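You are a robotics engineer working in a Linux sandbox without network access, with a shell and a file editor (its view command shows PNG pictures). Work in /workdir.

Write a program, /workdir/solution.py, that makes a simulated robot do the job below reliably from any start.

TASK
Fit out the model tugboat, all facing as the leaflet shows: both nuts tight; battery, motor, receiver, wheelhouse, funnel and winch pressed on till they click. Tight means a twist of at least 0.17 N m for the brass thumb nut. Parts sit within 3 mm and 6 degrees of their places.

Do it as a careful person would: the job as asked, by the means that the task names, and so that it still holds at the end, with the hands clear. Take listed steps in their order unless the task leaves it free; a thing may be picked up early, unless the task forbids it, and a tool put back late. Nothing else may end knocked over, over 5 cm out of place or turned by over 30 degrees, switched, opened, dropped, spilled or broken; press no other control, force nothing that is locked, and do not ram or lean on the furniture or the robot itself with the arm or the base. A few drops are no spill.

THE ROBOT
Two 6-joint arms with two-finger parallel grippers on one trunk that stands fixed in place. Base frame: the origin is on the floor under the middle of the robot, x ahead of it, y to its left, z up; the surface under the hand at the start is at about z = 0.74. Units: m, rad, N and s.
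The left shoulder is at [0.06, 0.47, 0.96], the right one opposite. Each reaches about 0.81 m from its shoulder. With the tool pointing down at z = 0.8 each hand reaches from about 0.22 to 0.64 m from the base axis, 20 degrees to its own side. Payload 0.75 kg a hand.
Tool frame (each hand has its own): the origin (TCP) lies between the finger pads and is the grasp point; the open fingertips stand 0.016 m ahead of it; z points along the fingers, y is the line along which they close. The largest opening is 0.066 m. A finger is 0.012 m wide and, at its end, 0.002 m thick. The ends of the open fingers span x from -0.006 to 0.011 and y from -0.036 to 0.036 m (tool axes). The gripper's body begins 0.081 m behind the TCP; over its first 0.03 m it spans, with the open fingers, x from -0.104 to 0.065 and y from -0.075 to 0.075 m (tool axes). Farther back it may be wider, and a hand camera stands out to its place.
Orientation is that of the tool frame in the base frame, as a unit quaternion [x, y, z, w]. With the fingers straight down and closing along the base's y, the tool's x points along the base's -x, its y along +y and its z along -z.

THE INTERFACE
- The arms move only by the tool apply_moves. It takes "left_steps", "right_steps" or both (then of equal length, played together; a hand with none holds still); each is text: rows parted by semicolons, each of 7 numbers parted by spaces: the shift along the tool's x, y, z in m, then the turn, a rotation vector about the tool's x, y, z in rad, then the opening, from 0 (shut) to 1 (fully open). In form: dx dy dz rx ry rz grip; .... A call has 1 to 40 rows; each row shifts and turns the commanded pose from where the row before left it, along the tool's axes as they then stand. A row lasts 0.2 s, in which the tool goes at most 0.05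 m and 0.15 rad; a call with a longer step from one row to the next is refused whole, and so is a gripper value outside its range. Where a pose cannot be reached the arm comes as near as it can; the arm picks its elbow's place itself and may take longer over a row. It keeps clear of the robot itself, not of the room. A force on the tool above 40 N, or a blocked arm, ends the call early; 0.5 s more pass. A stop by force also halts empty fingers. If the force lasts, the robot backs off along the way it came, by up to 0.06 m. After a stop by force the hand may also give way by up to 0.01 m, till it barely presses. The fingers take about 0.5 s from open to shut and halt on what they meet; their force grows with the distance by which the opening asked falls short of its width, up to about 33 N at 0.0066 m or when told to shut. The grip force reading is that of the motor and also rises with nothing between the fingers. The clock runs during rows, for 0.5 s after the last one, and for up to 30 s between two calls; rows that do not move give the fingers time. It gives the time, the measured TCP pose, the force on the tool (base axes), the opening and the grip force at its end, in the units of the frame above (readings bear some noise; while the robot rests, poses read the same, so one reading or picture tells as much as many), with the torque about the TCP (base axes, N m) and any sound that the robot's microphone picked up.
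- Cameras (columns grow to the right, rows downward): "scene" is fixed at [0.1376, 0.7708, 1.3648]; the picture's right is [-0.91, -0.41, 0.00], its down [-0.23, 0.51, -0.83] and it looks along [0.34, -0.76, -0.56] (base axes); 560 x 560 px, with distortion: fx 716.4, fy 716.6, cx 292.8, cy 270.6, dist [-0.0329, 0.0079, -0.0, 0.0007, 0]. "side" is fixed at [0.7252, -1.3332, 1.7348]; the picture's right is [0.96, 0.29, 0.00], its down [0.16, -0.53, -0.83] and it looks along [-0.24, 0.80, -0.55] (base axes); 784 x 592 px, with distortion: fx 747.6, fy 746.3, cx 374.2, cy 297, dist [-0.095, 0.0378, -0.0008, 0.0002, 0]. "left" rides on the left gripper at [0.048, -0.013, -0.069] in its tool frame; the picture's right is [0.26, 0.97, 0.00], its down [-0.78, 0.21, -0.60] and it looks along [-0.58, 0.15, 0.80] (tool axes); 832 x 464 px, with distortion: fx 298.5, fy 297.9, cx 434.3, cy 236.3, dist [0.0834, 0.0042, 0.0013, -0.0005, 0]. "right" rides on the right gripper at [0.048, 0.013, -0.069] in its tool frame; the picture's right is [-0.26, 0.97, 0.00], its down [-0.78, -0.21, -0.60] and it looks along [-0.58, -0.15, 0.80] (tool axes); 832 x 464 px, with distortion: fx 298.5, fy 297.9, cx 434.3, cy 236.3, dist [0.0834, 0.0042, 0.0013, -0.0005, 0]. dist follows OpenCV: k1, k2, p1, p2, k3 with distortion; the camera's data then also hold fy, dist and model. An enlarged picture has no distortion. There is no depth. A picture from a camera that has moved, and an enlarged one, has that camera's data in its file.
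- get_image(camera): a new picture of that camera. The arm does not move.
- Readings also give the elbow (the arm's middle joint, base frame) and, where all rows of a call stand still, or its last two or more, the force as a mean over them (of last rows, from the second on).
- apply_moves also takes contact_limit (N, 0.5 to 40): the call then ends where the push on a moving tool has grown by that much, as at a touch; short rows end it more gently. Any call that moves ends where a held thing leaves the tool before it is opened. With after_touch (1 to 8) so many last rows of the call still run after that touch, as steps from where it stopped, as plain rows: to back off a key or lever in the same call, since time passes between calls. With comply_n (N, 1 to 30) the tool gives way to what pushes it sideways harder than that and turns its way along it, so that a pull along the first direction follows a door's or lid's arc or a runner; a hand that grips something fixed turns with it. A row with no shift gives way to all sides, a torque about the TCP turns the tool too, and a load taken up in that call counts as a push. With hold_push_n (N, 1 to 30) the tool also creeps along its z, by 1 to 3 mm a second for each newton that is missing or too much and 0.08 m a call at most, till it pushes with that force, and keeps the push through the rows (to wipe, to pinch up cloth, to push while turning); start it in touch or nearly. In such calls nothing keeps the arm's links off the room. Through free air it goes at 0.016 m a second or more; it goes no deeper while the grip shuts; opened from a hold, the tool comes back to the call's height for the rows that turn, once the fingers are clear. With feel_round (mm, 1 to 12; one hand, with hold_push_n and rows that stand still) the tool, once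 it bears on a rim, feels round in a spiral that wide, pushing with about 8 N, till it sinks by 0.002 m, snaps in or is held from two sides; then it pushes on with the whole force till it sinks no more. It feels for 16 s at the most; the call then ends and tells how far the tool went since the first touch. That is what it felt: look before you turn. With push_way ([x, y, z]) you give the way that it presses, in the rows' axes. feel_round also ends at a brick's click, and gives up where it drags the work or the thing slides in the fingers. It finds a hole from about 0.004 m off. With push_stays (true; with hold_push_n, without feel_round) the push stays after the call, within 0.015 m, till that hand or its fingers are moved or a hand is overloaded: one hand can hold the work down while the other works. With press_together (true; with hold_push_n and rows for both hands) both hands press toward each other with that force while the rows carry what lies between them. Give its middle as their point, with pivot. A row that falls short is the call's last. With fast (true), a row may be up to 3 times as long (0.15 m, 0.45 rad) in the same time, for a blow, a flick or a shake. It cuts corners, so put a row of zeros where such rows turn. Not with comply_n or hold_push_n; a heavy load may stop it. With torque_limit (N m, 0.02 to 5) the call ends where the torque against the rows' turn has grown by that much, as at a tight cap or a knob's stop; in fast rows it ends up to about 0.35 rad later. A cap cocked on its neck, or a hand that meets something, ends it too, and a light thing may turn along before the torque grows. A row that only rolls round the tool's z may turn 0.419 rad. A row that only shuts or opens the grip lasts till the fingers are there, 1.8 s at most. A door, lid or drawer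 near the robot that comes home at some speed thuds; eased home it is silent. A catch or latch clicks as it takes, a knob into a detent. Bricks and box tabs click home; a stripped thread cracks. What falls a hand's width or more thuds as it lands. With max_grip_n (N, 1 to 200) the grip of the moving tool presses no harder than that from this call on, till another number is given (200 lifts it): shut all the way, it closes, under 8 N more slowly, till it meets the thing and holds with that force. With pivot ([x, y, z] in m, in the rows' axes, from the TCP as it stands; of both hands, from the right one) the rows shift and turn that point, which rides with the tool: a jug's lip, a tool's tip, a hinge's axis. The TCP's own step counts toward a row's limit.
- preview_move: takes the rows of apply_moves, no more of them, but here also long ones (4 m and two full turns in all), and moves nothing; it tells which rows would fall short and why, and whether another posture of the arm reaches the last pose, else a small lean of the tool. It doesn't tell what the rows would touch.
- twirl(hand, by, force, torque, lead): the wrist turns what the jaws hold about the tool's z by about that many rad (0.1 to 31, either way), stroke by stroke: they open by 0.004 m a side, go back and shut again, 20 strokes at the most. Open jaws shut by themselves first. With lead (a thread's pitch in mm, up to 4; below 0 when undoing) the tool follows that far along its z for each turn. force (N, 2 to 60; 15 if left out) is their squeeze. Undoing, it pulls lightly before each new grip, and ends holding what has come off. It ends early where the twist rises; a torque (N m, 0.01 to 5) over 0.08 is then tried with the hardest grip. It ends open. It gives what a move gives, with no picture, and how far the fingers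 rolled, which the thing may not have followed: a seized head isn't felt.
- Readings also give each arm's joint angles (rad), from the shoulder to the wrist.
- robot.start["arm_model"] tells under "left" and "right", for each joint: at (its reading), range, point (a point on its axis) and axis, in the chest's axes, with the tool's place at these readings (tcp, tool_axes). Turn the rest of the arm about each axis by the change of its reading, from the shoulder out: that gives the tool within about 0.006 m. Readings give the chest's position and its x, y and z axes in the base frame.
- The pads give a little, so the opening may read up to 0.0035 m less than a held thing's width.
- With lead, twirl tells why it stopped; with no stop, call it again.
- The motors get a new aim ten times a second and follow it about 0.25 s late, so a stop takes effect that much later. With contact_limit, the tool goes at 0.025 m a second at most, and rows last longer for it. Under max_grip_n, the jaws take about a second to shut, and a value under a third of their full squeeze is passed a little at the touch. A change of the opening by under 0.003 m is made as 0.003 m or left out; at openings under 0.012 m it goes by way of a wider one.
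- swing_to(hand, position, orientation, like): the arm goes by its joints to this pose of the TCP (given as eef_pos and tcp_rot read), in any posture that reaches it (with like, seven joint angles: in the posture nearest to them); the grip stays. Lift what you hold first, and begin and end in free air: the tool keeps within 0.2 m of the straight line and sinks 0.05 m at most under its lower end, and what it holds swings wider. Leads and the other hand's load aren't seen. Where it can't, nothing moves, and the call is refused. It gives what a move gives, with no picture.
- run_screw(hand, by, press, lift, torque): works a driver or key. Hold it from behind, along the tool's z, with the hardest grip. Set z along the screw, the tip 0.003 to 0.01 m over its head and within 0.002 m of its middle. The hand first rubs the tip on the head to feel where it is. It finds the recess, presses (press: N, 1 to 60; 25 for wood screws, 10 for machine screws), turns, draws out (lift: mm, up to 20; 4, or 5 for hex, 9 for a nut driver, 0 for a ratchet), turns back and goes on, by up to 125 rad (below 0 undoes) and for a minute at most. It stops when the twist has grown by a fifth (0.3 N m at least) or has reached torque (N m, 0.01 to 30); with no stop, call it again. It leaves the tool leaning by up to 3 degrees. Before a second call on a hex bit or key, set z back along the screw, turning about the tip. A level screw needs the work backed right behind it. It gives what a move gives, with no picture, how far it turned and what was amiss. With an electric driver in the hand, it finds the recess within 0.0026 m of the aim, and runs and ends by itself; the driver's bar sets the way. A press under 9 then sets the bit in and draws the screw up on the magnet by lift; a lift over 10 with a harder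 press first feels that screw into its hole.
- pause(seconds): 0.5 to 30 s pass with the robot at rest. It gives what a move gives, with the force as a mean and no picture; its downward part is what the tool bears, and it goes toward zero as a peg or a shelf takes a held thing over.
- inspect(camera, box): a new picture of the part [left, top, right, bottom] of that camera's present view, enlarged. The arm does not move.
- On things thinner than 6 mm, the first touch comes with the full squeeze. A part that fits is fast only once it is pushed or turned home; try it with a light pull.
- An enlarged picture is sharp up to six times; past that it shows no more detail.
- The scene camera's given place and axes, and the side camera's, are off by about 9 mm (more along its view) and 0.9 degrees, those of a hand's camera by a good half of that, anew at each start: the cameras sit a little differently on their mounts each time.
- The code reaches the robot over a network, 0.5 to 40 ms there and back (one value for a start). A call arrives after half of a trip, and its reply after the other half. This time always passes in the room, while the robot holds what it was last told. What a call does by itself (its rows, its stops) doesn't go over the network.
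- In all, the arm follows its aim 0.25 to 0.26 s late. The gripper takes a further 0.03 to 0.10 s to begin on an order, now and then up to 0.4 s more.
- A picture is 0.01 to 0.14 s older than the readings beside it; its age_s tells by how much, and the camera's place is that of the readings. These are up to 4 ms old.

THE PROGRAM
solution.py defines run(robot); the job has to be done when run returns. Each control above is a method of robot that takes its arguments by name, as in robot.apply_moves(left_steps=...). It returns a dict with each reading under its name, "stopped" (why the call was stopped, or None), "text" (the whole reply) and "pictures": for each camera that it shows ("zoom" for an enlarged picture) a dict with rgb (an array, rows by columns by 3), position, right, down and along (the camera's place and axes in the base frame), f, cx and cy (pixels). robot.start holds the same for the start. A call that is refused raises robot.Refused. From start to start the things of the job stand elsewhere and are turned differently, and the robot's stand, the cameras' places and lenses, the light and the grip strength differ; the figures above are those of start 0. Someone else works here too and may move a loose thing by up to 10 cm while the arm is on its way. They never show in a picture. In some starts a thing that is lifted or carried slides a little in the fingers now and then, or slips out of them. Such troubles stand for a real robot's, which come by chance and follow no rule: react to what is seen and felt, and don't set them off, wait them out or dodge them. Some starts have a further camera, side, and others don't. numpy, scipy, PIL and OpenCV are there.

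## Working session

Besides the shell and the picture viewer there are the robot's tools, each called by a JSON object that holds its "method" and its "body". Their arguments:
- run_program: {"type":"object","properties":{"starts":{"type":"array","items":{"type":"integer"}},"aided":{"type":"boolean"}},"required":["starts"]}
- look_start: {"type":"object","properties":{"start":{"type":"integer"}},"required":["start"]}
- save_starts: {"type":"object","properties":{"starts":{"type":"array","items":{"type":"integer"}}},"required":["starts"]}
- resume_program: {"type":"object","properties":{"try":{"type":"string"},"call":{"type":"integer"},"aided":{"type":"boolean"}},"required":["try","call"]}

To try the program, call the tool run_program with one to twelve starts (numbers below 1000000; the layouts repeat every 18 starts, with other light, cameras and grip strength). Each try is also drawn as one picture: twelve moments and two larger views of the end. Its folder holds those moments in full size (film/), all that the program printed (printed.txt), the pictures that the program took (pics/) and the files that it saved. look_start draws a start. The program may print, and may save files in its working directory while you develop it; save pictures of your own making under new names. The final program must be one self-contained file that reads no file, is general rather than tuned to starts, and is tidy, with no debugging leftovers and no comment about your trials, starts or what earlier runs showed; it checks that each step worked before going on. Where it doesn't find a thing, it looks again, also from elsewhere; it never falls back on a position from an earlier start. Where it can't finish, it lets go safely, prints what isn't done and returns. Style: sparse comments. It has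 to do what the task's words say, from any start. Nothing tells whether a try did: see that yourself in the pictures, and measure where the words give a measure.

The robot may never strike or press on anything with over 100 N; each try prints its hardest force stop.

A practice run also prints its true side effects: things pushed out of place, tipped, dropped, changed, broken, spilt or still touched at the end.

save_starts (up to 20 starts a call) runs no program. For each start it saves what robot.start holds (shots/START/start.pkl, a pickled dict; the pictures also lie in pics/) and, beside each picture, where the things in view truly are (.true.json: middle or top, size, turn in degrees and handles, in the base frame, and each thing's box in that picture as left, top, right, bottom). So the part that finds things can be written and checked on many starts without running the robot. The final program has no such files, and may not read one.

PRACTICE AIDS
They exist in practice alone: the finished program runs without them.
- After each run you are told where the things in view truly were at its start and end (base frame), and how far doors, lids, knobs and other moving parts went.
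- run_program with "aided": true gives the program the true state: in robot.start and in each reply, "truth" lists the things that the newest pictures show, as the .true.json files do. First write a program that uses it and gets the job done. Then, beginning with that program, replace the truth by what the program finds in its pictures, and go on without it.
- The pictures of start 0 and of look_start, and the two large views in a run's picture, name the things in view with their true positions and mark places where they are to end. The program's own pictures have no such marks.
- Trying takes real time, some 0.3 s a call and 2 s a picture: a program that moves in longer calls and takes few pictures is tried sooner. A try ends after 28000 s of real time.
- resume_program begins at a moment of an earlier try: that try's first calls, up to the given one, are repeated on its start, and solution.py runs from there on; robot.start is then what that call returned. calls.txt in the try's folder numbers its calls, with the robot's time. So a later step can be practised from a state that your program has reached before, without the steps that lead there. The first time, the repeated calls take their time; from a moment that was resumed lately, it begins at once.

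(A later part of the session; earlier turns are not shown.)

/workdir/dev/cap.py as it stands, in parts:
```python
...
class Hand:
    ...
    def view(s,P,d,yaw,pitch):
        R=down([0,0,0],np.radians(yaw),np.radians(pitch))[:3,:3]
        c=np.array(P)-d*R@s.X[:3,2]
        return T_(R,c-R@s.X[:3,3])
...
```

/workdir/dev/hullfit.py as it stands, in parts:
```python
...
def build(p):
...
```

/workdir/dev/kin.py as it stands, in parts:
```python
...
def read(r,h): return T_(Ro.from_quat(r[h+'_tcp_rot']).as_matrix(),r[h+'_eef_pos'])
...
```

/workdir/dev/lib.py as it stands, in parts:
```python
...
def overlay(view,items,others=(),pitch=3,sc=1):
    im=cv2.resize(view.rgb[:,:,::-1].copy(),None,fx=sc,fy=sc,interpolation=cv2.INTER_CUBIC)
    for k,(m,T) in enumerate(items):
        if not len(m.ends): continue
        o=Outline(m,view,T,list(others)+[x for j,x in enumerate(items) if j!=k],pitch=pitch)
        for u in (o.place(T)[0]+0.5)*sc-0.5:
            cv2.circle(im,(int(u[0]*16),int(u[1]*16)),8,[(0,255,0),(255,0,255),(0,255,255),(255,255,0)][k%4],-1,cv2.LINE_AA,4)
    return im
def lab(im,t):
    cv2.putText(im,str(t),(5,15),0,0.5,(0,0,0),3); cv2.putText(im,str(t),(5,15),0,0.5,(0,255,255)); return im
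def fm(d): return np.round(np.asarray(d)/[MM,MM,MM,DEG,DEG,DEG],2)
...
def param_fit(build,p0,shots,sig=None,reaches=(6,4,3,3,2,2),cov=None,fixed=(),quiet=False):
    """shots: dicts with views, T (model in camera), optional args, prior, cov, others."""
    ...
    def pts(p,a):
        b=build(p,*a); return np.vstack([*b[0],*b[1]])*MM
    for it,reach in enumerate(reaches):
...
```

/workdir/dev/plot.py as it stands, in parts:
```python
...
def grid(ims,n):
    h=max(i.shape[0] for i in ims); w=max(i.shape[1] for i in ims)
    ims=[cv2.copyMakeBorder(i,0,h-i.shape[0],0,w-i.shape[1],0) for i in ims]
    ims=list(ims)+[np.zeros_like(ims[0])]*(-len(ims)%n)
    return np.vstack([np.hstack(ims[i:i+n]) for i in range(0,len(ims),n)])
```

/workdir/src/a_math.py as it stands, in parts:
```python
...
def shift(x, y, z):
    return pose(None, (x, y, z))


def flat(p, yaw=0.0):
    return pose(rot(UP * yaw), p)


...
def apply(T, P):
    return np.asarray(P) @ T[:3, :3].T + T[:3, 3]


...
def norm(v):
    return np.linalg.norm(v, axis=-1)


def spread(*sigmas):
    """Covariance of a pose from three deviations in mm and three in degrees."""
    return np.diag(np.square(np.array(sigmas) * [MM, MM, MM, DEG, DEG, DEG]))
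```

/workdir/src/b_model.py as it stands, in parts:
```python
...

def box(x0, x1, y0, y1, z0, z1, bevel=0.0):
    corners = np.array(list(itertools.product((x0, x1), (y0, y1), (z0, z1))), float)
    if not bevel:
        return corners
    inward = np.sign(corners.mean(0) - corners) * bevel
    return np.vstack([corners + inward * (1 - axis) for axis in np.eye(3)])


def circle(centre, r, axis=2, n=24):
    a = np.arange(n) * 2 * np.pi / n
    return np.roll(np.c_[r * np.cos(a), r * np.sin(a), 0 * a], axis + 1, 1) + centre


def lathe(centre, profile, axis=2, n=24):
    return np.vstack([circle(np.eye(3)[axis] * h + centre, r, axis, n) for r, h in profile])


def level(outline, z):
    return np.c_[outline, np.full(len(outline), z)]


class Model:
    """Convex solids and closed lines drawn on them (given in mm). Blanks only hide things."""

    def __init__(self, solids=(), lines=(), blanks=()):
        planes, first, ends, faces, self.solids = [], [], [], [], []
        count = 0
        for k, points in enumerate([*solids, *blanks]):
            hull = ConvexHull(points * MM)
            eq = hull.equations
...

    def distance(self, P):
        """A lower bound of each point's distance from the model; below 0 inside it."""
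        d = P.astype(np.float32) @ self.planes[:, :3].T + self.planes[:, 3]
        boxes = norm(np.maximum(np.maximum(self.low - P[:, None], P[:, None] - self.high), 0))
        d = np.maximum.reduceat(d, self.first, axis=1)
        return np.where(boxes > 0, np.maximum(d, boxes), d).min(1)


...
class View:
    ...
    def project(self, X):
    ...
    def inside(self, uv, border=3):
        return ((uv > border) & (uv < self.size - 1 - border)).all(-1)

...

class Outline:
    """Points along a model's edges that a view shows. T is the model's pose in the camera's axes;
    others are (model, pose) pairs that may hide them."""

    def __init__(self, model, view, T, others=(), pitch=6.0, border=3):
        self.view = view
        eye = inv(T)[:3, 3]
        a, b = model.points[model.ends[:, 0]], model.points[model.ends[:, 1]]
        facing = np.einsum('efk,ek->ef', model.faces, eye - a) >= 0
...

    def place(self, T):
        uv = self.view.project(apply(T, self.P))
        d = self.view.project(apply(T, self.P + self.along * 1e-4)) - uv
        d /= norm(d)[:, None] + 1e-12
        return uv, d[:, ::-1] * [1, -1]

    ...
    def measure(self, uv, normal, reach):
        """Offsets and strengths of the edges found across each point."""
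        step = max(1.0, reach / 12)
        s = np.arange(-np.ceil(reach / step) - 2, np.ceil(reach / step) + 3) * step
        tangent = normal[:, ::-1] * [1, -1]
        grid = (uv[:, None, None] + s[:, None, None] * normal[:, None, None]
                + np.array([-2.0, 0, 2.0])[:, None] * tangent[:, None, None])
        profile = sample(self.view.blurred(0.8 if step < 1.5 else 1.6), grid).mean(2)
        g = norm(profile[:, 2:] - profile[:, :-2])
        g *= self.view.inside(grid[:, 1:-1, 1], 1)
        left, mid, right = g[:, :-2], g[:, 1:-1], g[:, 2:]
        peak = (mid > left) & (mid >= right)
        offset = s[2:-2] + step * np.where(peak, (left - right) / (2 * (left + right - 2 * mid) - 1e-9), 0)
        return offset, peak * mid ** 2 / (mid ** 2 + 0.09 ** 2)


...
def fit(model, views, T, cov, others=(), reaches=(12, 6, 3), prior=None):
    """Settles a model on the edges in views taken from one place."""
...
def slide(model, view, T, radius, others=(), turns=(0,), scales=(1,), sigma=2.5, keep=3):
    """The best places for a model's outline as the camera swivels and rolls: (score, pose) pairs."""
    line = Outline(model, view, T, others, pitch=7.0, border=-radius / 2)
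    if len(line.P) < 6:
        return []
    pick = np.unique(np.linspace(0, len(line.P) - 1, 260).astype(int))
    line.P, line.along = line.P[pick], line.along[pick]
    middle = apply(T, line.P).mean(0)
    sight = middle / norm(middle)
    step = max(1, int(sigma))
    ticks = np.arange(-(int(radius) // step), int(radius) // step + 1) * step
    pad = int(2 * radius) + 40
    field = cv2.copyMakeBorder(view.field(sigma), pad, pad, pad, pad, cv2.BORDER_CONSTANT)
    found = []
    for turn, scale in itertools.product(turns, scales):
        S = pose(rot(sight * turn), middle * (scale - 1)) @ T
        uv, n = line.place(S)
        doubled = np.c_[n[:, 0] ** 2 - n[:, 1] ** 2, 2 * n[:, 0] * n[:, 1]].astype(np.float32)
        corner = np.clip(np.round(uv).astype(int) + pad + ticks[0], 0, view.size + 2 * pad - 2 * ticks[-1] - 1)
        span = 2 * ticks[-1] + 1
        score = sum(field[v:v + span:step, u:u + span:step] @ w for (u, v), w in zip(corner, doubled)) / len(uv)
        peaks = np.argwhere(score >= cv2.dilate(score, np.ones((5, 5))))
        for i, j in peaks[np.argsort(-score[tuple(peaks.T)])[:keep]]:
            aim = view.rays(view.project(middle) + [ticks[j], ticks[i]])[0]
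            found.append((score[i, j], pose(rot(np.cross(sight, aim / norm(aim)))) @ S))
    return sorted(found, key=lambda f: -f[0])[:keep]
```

View /workdir/v/a.png

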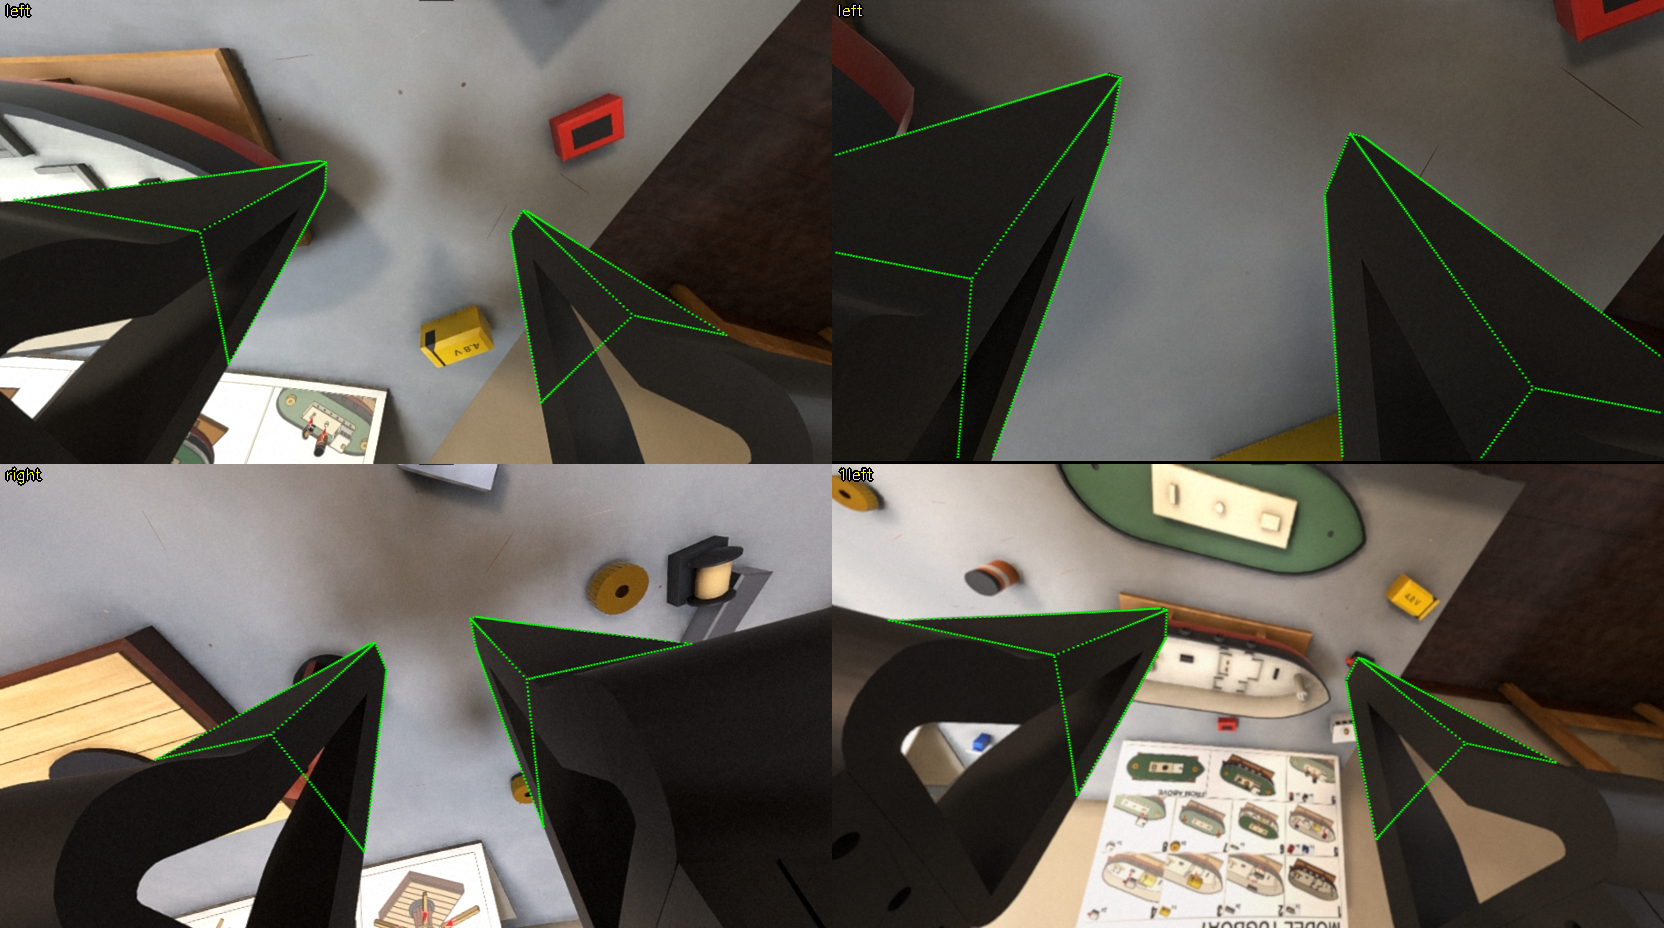

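```bash
cd /workdir; cat > src/c_gripper.py <<'E'


# ---------------------------------------------------------------- the gripper (tool axes, mm)

TIP = np.array([2.5, 0.0, 16.0]) * MM


def finger_section(z):
    d = 16 - z
    return np.array([(x, y, z) for x in (-2.53 - 0.3562 * d, 7.53 + 0.1942 * d)
                     for y in (0.098 * d, min(1.8 + 0.454 * d, 26))])


def finger_solids(width):
    one = [np.vstack([finger_section(16), finger_section(-34)]),
           np.vstack([finger_section(-34), finger_section(-46)]),
           np.vstack([finger_section(-46), box(-28, 24, 6, 26, -76, -56)]),
           lathe((17.5, 0, -54), [(11, 6), (11, 26)], axis=1, n=12)]
    return [(s + [0, width / MM / 2, 0]) * [1, side, 1] for side in (1, -1) for s in one]


def fingers(width):
    """The fingers as the hand's camera sees them."""
    solids = finger_solids(width)
    lines = [wedge[[i, j]] for wedge in solids[::4] for i, j in ((0, 4), (2, 6), (3, 7), (0, 2), (2, 3))]
    model = Model(lines=lines, blanks=solids)
    model.skin = 0.5 * MM
    return model
E
cat > dev/hf2.py <<'E'
from lib import *
import hullfit
pf,TX=pickle.load(open('v/finger.pkl','rb'))
log=pickle.load(open('runs/005_start8/log.pkl','rb'))
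F=fingers(0.066)
X=fit(F,[View(log[i]['pic']) for i in(2,3,6,7,20,21)],TX['left']@shift(.0001,0,.0016),spread(3,3,3,.2,.2,.2),reaches=(8,4,3,2)).T
p,Ts=pickle.load(open('v/hull.pkl','rb'))
m=Model(*hullfit.build(p)); H=flat([0.476,0.198,0.74],-97*DEG); shots=[]
for i in range(0,34,2):
    vs=[View(log[i]['pic']),View(log[i+1]['pic'])]; T0=inv(vs[0].given)@H; t=time.time()
    c=[fit(m,vs[:1],T,spread(10,10,10,3,3,3),[(F,X)],reaches=(12,8,4)) for s,T in slide(m,vs[0],T0,45,[(F,X)],turns=np.arange(-8,9,2)*DEG,scales=(.93,1,1.07),sigma=3)]
    f=max(c,key=lambda f:f.support); f=fit(m,vs,f.T,spread(10,10,10,3,3,3),[(F,X)],reaches=(6,3))
    print(i,np.round([x.support for x in c],2),round(f.support,2),fm(gap(inv(T0),inv(f.T))),'%.1fs'%(time.time()-t))
    shots.append(dict(views=vs,T=f.T,others=[(F,X)],i=i))
p=param_fit(hullfit.build,p,shots,fixed=('post','stud'),reaches=(6,4,4,3,3,2,2))
pickle.dump((p,{s['i']:s['T'] for s in shots},X),open('v/hull2.pkl','wb'))
m=Model(*hullfit.build(p))
cv2.imwrite('v/a.png',grid([lab(overlay(s['views'][1],[(m,s['T'])],[(F,X)],pitch=5),s['i']) for s in shots if s['i'] in(2,4,16,18)],2))
E
time python3 dev/hf2.py
```

```text
0 [0.62 0.62 0.43] 0.63 [ 8.23  2.53 -8.17  1.88  0.13 -2.37] 0.3s
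2 [0.54 0.48 0.49] 0.51 [12.87  5.78 -7.46  2.33  0.06 -1.88] 0.4s
4 [0.57 0.58 0.56] 0.42 [ 8.   -4.02 11.42 -2.22  3.07 -5.37] 0.3s
6 [0.64 0.63 0.43] 0.51 [12.    4.04 -0.38  1.62  2.32 -3.25] 0.3s
8 [0.72 0.72 0.52] 0.6 [ 6.54  1.97 -0.53  1.25  2.85 -3.61] 0.4s
10 [0.71 0.72 0.72] 0.63 [ 4.48  0.13 -0.15  0.91  2.21 -4.09] 0.4s
12 [0.71 0.71 0.71] 0.7 [ 1.1  -6.7  -5.25 -2.3   0.91 -5.31] 0.3s
14 [0.61 0.6  0.69] 0.6 [ 1.83 -7.67 -6.15 -1.83  0.97 -5.06] 0.3s
16 [0.53 0.6  0.48] 0.54 [ 1.87 -8.97 -9.12 -1.07  1.59 -4.23] 0.4s
18 [0.44 0.59 0.45] 0.57 [  3.02 -14.95  -8.96  -1.95   1.61  -3.92] 0.3s
20 [0.37 0.6  0.38] 0.54 [  9.94 -20.08  -7.24  -1.45  -1.    -3.7 ] 0.3s
22 [0.44 0.43 0.48] 0.57 [  5.08 -17.05  -4.81  -1.51  -0.1   -4.32] 0.4s
24 [0.51 0.56 0.54] 0.47 [ 2.6  -6.16 -7.66  0.49  0.28 -4.25] 0.4s
26 [0.64 0.65 0.64] 0.59 [  0.35 -10.37  -3.24  -1.42   0.29  -4.88] 0.3s
28 [0.53 0.53 0.55] 0.59 [-14.11   2.12   0.82  -0.45   7.62  -0.67] 0.3s
30 [0.58 0.59 0.55] 0.51 [-15.65   3.16   1.82  -1.12   7.65  -0.49] 0.3s
32 [0.62 0.45 0.62] 0.56 [-12.63   9.81   0.16  -0.17   5.85  -1.28] 0.3s
support 0.499 rim=83.42, wall=3.23, floor=41.04, postr=6.78, posth=83.46, studr=2.85, studc=0.98, bx=-35.83, bl=27.57, bw=14.97, bh=44.62, bt=2.71, barm=13.88, lx=-27.17, ly=32.90, ll=21.82, lw=7.28, lh=45.58, larm=11.04, sx=91.94, sy=20.70, sl=11.67, sw=7.63, sh=48.43, sarm=5.97, kx=-88.12, kl=2.80, kw=8.60, kh=45.32, kc=0.04, mx=35.71, ml=7.89, mw=4.05, mh=46.90, px=-18.46, py=5.81, pr=1.80, ph=48.06, pc=0.70, fl=1.08, x0=-162.54, y0=0.00(1.5), x1=-160.19(0.3), y1=6.02(0.5), x2=-153.45(0.4), y2=15.55(0.5), x3=-142.19(0.4), y3=26.62(0.4), x4=-128.63(0.4), y4=36.19, x5=-111.80(0.5), y5=44.45, x6=-94.89(0.5), y6=49.80, x7=-72.79(0.5), y7=53.38, x8=-51.34(1.0), y8=54.23,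 x9=84.64(0.7), y9=54.26, x10=102.05(0.6), y10=52.53, x11=119.15(0.7), y11=46.78(0.3), x12=132.62(0.6), y12=38.83(0.5), x13=143.58(0.5), y13=28.23(0.5), x14=150.45(0.6), y14=16.13(1.2), x15=156.73(0.3), y15=0.00(1.5)
real	0m14.412s
user	0m14.627s
sys	0m0.713s
```

View /workdir/v/a.png

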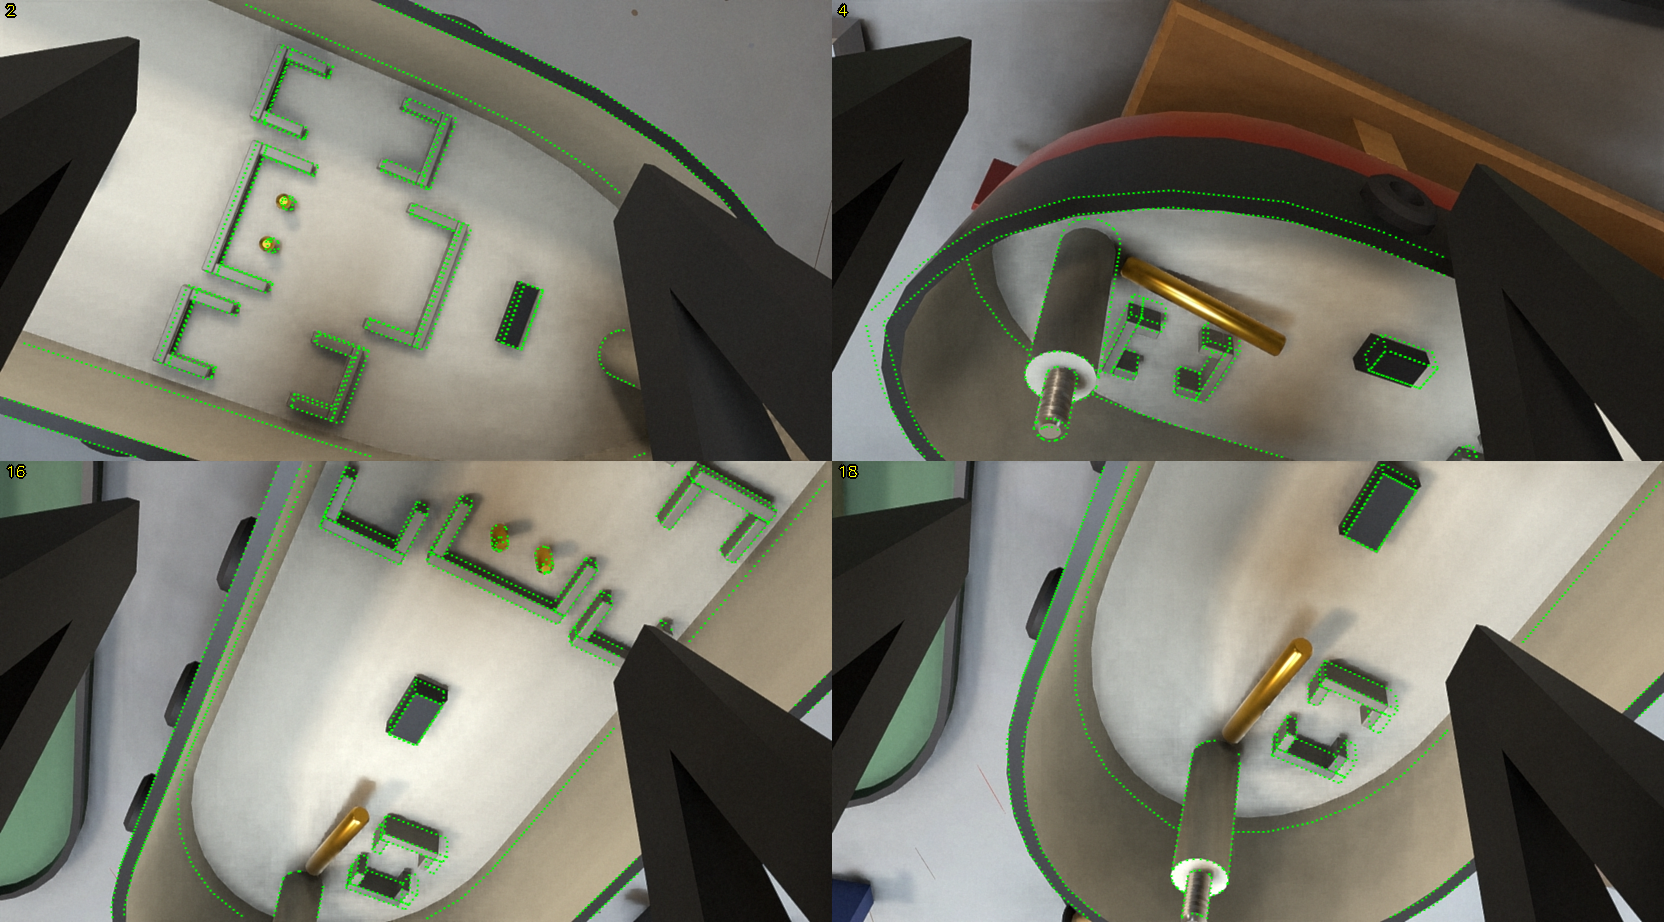

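```bash
cd /workdir; python3 - <<'E'
s=open('src/b_model.py').read()
a=s.index('class Model:'); b=s.index('    def distance(self')
s=s[:a]+'''def paint(colour, *solids):
    return [(s, colour) for s in solids]


class Model:
    """Coloured convex solids and closed lines on them, given in mm. Blanks have no edges of their own."""

    skin = 0.0

    def __init__(self, solids=(), lines=(), blanks=()):
        self.solids = [points * MM for points, _ in (*solids, *blanks)]
        self.facets, tones, ends, faces = [], [], [], []
        count = 0
        for k, (points, colour) in enumerate((*solids, *blanks)):
            hull = ConvexHull(points * MM)
            eq = hull.equations
            self.facets.append(eq[np.unique(np.round(eq, 6), axis=0, return_index=True)[1]])
            tones.append(np.log(np.outer(0.72 + 0.28 * self.facets[-1][:, 2], colour) + 24))
            if k >= len(solids):
                continue
            for f, side in itertools.product(range(len(eq)), range(3)):
                g = hull.neighbors[f, side]
                if f < g and eq[f, :3] @ eq[g, :3] < 0.9995:
                    ends.append(np.delete(hull.simplices[f], side) + count)
                    faces.append((eq[f, :3], eq[g, :3]))
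            count += len(points)
        for line in lines:
            n = len(line)
            for i in range(n if n > 2 else 1):
                ends.append((count + i, count + (i + 1) % n))
                faces.append(np.zeros((2, 3)))
            count += n
        self.points = np.vstack([*(s for s, _ in solids), *lines, np.zeros((0, 3))]) * MM
        self.ends = np.array(ends, int).reshape(-1, 2)
        self.faces = np.array(faces).reshape(-1, 2, 3)
        self.smooth = (self.faces[:, 0] * self.faces[:, 1]).sum(1) > 0.8
        self.planes = np.vstack(self.facets).astype(np.float32)
        self.first = np.cumsum([0, *map(len, self.facets[:-1])])
        self.tones = np.vstack(tones)
        self.low = np.array([s.min(0) for s in self.solids])
        self.high = np.array([s.max(0) for s in self.solids])

    def entry(self, eye, P, skin=0.0):
        """How far along the way from eye to each of P (1 at P) the model is met, and on which face."""
        best, face = np.full(len(P), np.inf), np.zeros(len(P), int)
        way = P - eye
        with np.errstate(divide='ignore', invalid='ignore'):
            enter, leave = 0, np.inf
            for axis, step in enumerate((1 / way.T).astype(np.float32)):
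                a = (self.low[:, axis, None] - skin - eye[axis]).astype(np.float32) * step
                b = (self.high[:, axis, None] + skin - eye[axis]).astype(np.float32) * step
                enter, leave = np.maximum(enter, np.minimum(a, b)), np.minimum(leave, np.maximum(a, b))
            near = enter <= leave
            for k in np.flatnonzero(near.any(1)):
                rays = np.flatnonzero(near[k])
                planes = self.facets[k]
                slope = way[rays] @ planes[:, :3].T
                t = (skin - planes[:, :3] @ eye - planes[:, 3]) / slope
                front = np.where(slope < 0, t, 0)
                enter = front.max(1)
                hit = (enter < np.where(slope >= 0, t, np.inf).min(1)) & (enter < best[rays])
                best[rays[hit]], face[rays[hit]] = enter[hit], self.first[k] + front[hit].argmax(1)
        return best, face

'''+s[b:]
a=s.index('class Outline:'); b=s.index('    def place(self')
s=s[:a]+'''def cast(things, X):
    """What the camera's rays through X meet first: depth as a share of X, tone, normal, index."""
    depth, index = np.full(len(X), np.inf), np.full(len(X), -1)
    tone, normal = np.tile(np.log(np.add(TABLE_GREY, 24)), (len(X), 1)), np.zeros((len(X), 3))
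    for k, (model, T) in enumerate(things):
        back = inv(T)
        t, face = model.entry(back[:3, 3], apply(back, X), model.skin if k else 0)
        hit = t < depth
        depth[hit], index[hit], tone[hit] = t[hit], k, model.tones[face[hit]]
        normal[hit] = model.planes[face[hit], :3] @ T[:3, :3].T
    return depth, tone, normal, index


class Outline:
    """Points along the edges of a model that a view shows, with the change of tone due across each.
    T is the model's pose in the camera's axes; others are further (model, pose) pairs in sight."""

    def __init__(self, model, view, T, others=(), pitch=6.0, border=3):
        self.view = view
        a, b = model.points[model.ends[:, 0]], model.points[model.ends[:, 1]]
        facing = np.einsum('efk,ek->ef', model.faces, inv(T)[:3, 3] - a) >= 0
        shown = np.where(model.smooth, facing[:, 0] != facing[:, 1], facing.any(1))
        length = norm(view.project(apply(T, a)) - view.project(apply(T, b)))
        total = np.cumsum(np.minimum(length, 3000) * shown / pitch)
        marks = np.arange(0.5, total[-1])
        self.edge = np.searchsorted(total, marks)
        self.t = (total[self.edge] - marks) / np.diff(total, prepend=0)[self.edge]
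        self.P = b[self.edge] + (a - b)[self.edge] * self.t[:, None]
        self.along = ((b - a) / norm(b - a)[:, None])[self.edge]
        self.step = np.zeros_like(self.P)
        X = apply(T, self.P)
        self.keep(view.inside(view.project(X), border) & (X[:, 2] > 0.02))
        X = apply(T, self.P)
        across = np.cross(self.along @ T[:3, :3].T, X)
        across *= (0.8 * X[:, 2] / view.focal[0] / (norm(across) + 1e-12))[:, None]
        depth, tone, normal, index = (v.reshape(2, len(X), *v.shape[1:]) for v in
                                      cast([(model, T), *others], np.vstack([X - across, X + across])))
        self.step = (tone[1] - tone[0]) * np.where((index < 0).any(0), 0.6, 1)[:, None]
        near = 1 - 3 / view.focal[0] - 0.3 * MM / X[:, 2]
        free = (depth.max(0) > near) & ((depth > near) | (index == 0)).all(0)
        seam = (norm(self.step) < 1e-3) & (norm(normal[0] - normal[1]) < 0.3) & (index[0] == index[1])
        self.keep(free & ~seam & (index == 0).any(0))

    def keep(self, which):
        self.edge, self.t, self.P = self.edge[which], self.t[which], self.P[which]
        self.along, self.step = self.along[which], self.step[which]

'''+s[b:]
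s=s.replace('''        g = norm(profile[:, 2:] - profile[:, :-2])
        g *= self.view.inside(grid[:, 1:-1, 1], 1)
''','''        change = profile[:, 2:] - profile[:, :-2]
        g = norm(change) * self.view.inside(grid[:, 1:-1, 1], 1)
        due = norm(self.step)[:, None]
        agree = np.einsum('nsc,nc->ns', change, self.step) / (norm(change) * due + 1e-9)
        trust = 1 - np.minimum(due / 0.35, 0.95) * np.clip(0.6 - agree, 0, 1)
''').replace("return offset, peak * mid ** 2 / (mid ** 2 + 0.09 ** 2)","return offset, peak * trust[:, 1:-1] * mid ** 2 / (mid ** 2 + 0.09 ** 2)")
s=s.replace('''    pick = np.unique(np.linspace(0, len(line.P) - 1, 260).astype(int))
    line.P, line.along = line.P[pick], line.along[pick]
''','''    line.keep(np.unique(np.linspace(0, len(line.P) - 1, 260).astype(int)))
''')
s=s.replace('''def box(x0''','''TABLE_GREY, DARK, BLACK, FLOOR = (135, 135, 140), (30, 30, 28), (48, 48, 52), (218, 216, 205)
FRAME, BRASS, STEEL, LEAD = (160, 160, 155), (195, 140, 25), (170, 165, 158), (122, 122, 126)
GREEN, CREAM, WHITE, WOOD = (88, 128, 98), (245, 232, 195), (232, 225, 208), (150, 100, 52)
RED, YELLOW, BLUE, ORANGE = (185, 42, 38), (222, 178, 28), (52, 84, 185), (200, 105, 45)
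ROPE, HULL_RED = (205, 165, 105), (160, 58, 52)


def box(x0''',1)
open('src/b_model.py','w').write(s)
s=open('src/c_gripper.py').read()
s=s.replace('blanks=solids)','blanks=paint(DARK, *solids))')
open('src/c_gripper.py','w').write(s)
s=open('dev/lib.py').read()
s=s.replace("return np.vstack([*b[0],*b[1]])*MM","return np.vstack([*(x for x,_ in b[0]),*b[1]])*MM")
open('dev/lib.py','w').write(s)
E
cat > dev/hullfit.py <<'E'
from lib import *
BOW=[(-162.7,0),(-160.2,6.0),(-153.5,15.5),(-142.5,26.5),(-128.6,36.2),(-112,44.5),(-94.5,50),(-73,53.4),(-52,54.3)]
STERN=[(85,54.3),(102,52.5),(119,47),(133,38.8),(144,28),(151.5,14.5),(154.5,0)]
p0=dict(rim=82,wall=3,floor=40,post=121,postr=6.9,posth=82,stud=96,studr=2.9,studc=.9,
 bx=-36.3,bl=27.6,bw=15,bh=44,bt=2.6,barm=14,lx=-27.5,ly=33,ll=22.2,lw=7.4,lh=45,larm=11,
 sx=91,sy=20,sl=11.7,sw=6.5,sh=48,sarm=6,kx=-88,kl=2.7,kw=8.6,kh=46,kc=.4,mx=35.3,ml=7.9,mw=4.05,mh=46,
 px=-18.7,py=5.8,pr=1.8,ph=48,pc=.6,fx=0.965,fy=0.915,f0=0,t0=64,t1=112,tz0=53,tz1=42,tr=2.8,pl0=-130,pl1=130,plw=59,plh=8)
for i,(x,y) in enumerate(BOW+STERN): p0['x%d'%i]=x; p0['y%d'%i]=y
def outline(p):
    n=len(BOW+STERN); h=np.array([(p['x%d'%i],p['y%d'%i]) for i in range(n)]); h[0,1]=h[-1,1]=0
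    return np.vstack([h,h[-2:0:-1]*[1,-1]])
def inset(o,d):
    t=np.roll(o,-1,0)-o; t/=norm(t)[:,None]; n=t[:,::-1]*[1,-1]; m=n+np.roll(n,1,0)
    return o+d*m/norm(m)[:,None]
def frame(x,y,l,w,z0,z1,t,arm):
    out=[]
    for s in(-1,1):
        out.append(box(x+s*l,x+s*(l+t),y-w-t,y+w+t,z0,z1))
        for r in(-1,1): out.append(box(x+s*(l-arm),x+s*l,y+r*w,y+r*(w+t),z0,z1))
    return out
def key(x,l,w,z0,z1,c): return np.vstack([box(x-l,x+l,-w,w,z0,z1-c),box(x-l+c,x+l-c,-w+c,w-c,z1,z1)[::2]])
def build(p):
    g=type('P',(),p); o=outline(p); i=inset(o,g.wall); F=g.floor
    S=paint(FRAME,*frame(g.bx,0,g.bl,g.bw,F,g.bh,g.bt,g.barm),*frame(g.sx,g.sy,g.sl,g.sw,F,g.sh,g.bt,g.sarm))
    for s in(-1,1):
        S+=paint(FRAME,*frame(g.lx,s*g.ly,g.ll,g.lw,F,g.lh,g.bt,g.larm))
        S+=paint(FLOOR,lathe((s*g.post,0,0),[(g.postr,F),(g.postr,g.posth)]))+paint(STEEL,lathe((s*g.post,0,0),[(g.studr,g.posth),(g.studr,g.stud-g.studc),(g.studr-g.studc,g.stud)]))
        S+=paint(BRASS,lathe((g.px,s*g.py,0),[(g.pr,F),(g.pr,g.ph-g.pc),(g.pr-g.pc,g.ph)],n=12))
    S+=paint(BLACK,key(g.kx,g.kl,g.kw,F,g.kh,g.kc),key(g.mx,g.ml,g.mw,F,g.mh,g.kc))
    S+=paint(BRASS,np.vstack([circle((g.t0,0,g.tz0),g.tr,0,12),circle((g.t0,0,g.tz0),g.tr,0,12)+[g.t1-g.t0,0,g.tz1-g.tz0]]))
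    S+=paint(WOOD,box(g.pl0,g.pl1,-g.plw,g.plw,0,g.plh))
    lo=i*[g.fx,g.fy]+[g.f0,0]; oo=o*[g.fx,g.fy]+[g.f0,0]
    L=[level(o,g.rim),level(i,g.rim),level(lo,F)]
    B=paint(FLOOR,np.vstack([level(inset(lo,-1),F),level(lo,F-1)]))+paint(HULL_RED,np.vstack([level(oo,F-.5),level(o*[.85,.6],18)]))
    for k in range(len(o)):
        ix=[k-1,k]; B+=paint(BLACK,np.vstack([level(o[ix],g.rim),level(i[ix],g.rim),level(oo[ix],F),level(inset(lo,-1)[ix],F)]))
        B+=paint((235,215,175),np.vstack([level(i[ix],g.rim-.05),level(lo[ix],F),level(inset(lo,-1)[ix],F)]))
    return S,L,B
if __name__=='__main__':
    log=pickle.load(open('runs/005_start8/log.pkl','rb')); _,Ts,X=pickle.load(open('v/hull2.pkl','rb')); F=fingers(.066)
    shots=[dict(views=[View(log[i]['pic']),View(log[i+1]['pic'])],T=T,others=[(F,X)],i=i) for i,T in Ts.items()]
    p=p0; sig=dict(fx=.03,fy=.03,pl0=8,pl1=8,plw=4,plh=3,t0=5,t1=5,tz0=5,tz1=5,sy=3,sx=3)
    for rnd in range(2):
        m=Model(*build(p))
        for s in shots:
            c=[fit(m,s['views'],T,spread(10,10,10,3,3,3),[(F,X)],reaches=(12,6,3)) for _,T in slide(m,s['views'][0],s['T'],12,[(F,X)],turns=np.arange(-2,3,2)*DEG,scales=(.97,1,1.03),sigma=2,keep=2)]
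            s['T']=max(c,key=lambda f:f.support).T
        p=param_fit(build,p,shots,sig=sig,fixed=('post','stud'),reaches=(12,10,8,6,4,3,2))
    print(np.round([s['support'] for s in shots],2))
    pickle.dump((p,{s['i']:s['T'] for s in shots},X),open('v/hull3.pkl','wb'))
    m=Model(*build(p))
    cv2.imwrite('v/a.png',grid([lab(overlay(s['views'][1],[(m,s['T'])],[(F,X)],pitch=5),s['i']) for s in shots if s['i'] in(2,4,12,18)],2))
E
time python3 dev/hullfit.py
```

```text
support 0.559 rim=82.57, wall=3.21, floor=40.16, postr=6.77, posth=82.53, studr=2.87, studc=0.98, bx=-35.81, bl=27.54, bw=14.95, bh=43.77, bt=2.78, barm=13.85, lx=-27.09, ly=32.91, ll=21.73, lw=7.24, lh=44.70, larm=10.96, sx=92.01, sy=19.40, sl=11.58, sw=6.24, sh=47.53, sarm=5.84, kx=-88.07, kl=2.75, kw=8.56, kh=45.61, kc=0.83, mx=35.81, ml=8.56, mw=4.68, mh=45.57, px=-18.42, py=5.82, pr=1.81, ph=47.34, pc=0.91, fx=0.95, fy=0.92, f0=-0.22, t0=66.57(0.7), t1=111.68(0.3), tz0=52.92(0.3), tz1=40.25(0.3), tr=2.59, pl0=-129.15, pl1=130.22(0.4), plw=56.45, plh=5.28(0.3), x0=-162.47, y0=0.00(1.5), x1=-160.15(0.3), y1=5.97(0.5), x2=-153.24(0.4), y2=15.75(0.4), x3=-142.07(0.4), y3=26.65(0.4), x4=-128.60(0.4), y4=36.14, x5=-111.71(0.4), y5=44.41, x6=-94.90(0.4), y6=49.72, x7=-72.90(0.5), y7=53.30, x8=-51.20(0.9), y8=54.17, x9=84.58(0.7), y9=54.19, x10=100.98(0.6), y10=52.58, x11=118.79(0.6), y11=46.95(0.3), x12=132.85(0.6), y12=38.58(0.4), x13=143.58(0.4), y13=28.35(0.5), x14=151.53(0.3), y14=14.55(0.6), x15=153.98, y15=0.00(1.5)
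support 0.574 rim=82.52, wall=3.22, floor=40.12, postr=6.77, posth=82.49, studr=2.87, studc=0.96, bx=-35.80, bl=27.54, bw=14.95, bh=43.73, bt=2.78, barm=13.85, lx=-27.07, ly=32.91, ll=21.73, lw=7.24, lh=44.67, larm=10.95, sx=92.01, sy=19.40, sl=11.58, sw=6.23, sh=47.50, sarm=5.82, kx=-88.07, kl=2.76, kw=8.57, kh=45.57, kc=0.84, mx=35.83, ml=8.56, mw=4.69, mh=45.52, px=-18.39, py=5.82, pr=1.80, ph=47.31, pc=0.91, fx=0.95, fy=0.92, f0=-0.22, t0=70.25, t1=111.60(0.4), tz0=51.79, tz1=40.31(0.3), tr=2.60, pl0=-126.68, pl1=130.22(0.4), plw=54.94, plh=0.00, x0=-162.48, y0=0.00(1.5), x1=-160.13(0.3), y1=6.05(0.5), x2=-153.15(0.4), y2=15.89(0.4), x3=-141.98(0.4), y3=26.74(0.4), x4=-128.58(0.4), y4=36.16, x5=-111.69(0.4), y5=44.43, x6=-94.96(0.4), y6=49.72, x7=-72.83(0.5), y7=53.32, x8=-50.82(0.9), y8=54.18, x9=84.15(0.7), y9=54.20, x10=100.25(0.5), y10=52.73, x11=118.61(0.6), y11=47.07(0.3), x12=132.72(0.6), y12=38.67(0.4), x13=143.27(0.4), y13=28.72(0.5), x14=151.53(0.3), y14=14.72(0.6), x15=153.96, y15=0.00(1.5)
[0.63 0.49 0.47 0.59 0.6  0.54 0.6  0.58 0.62 0.57 0.48 0.47 0.52 0.48 0.59 0.62 0.57]
real	0m26.844s
user	0m32.849s
sys	0m0.844s
```

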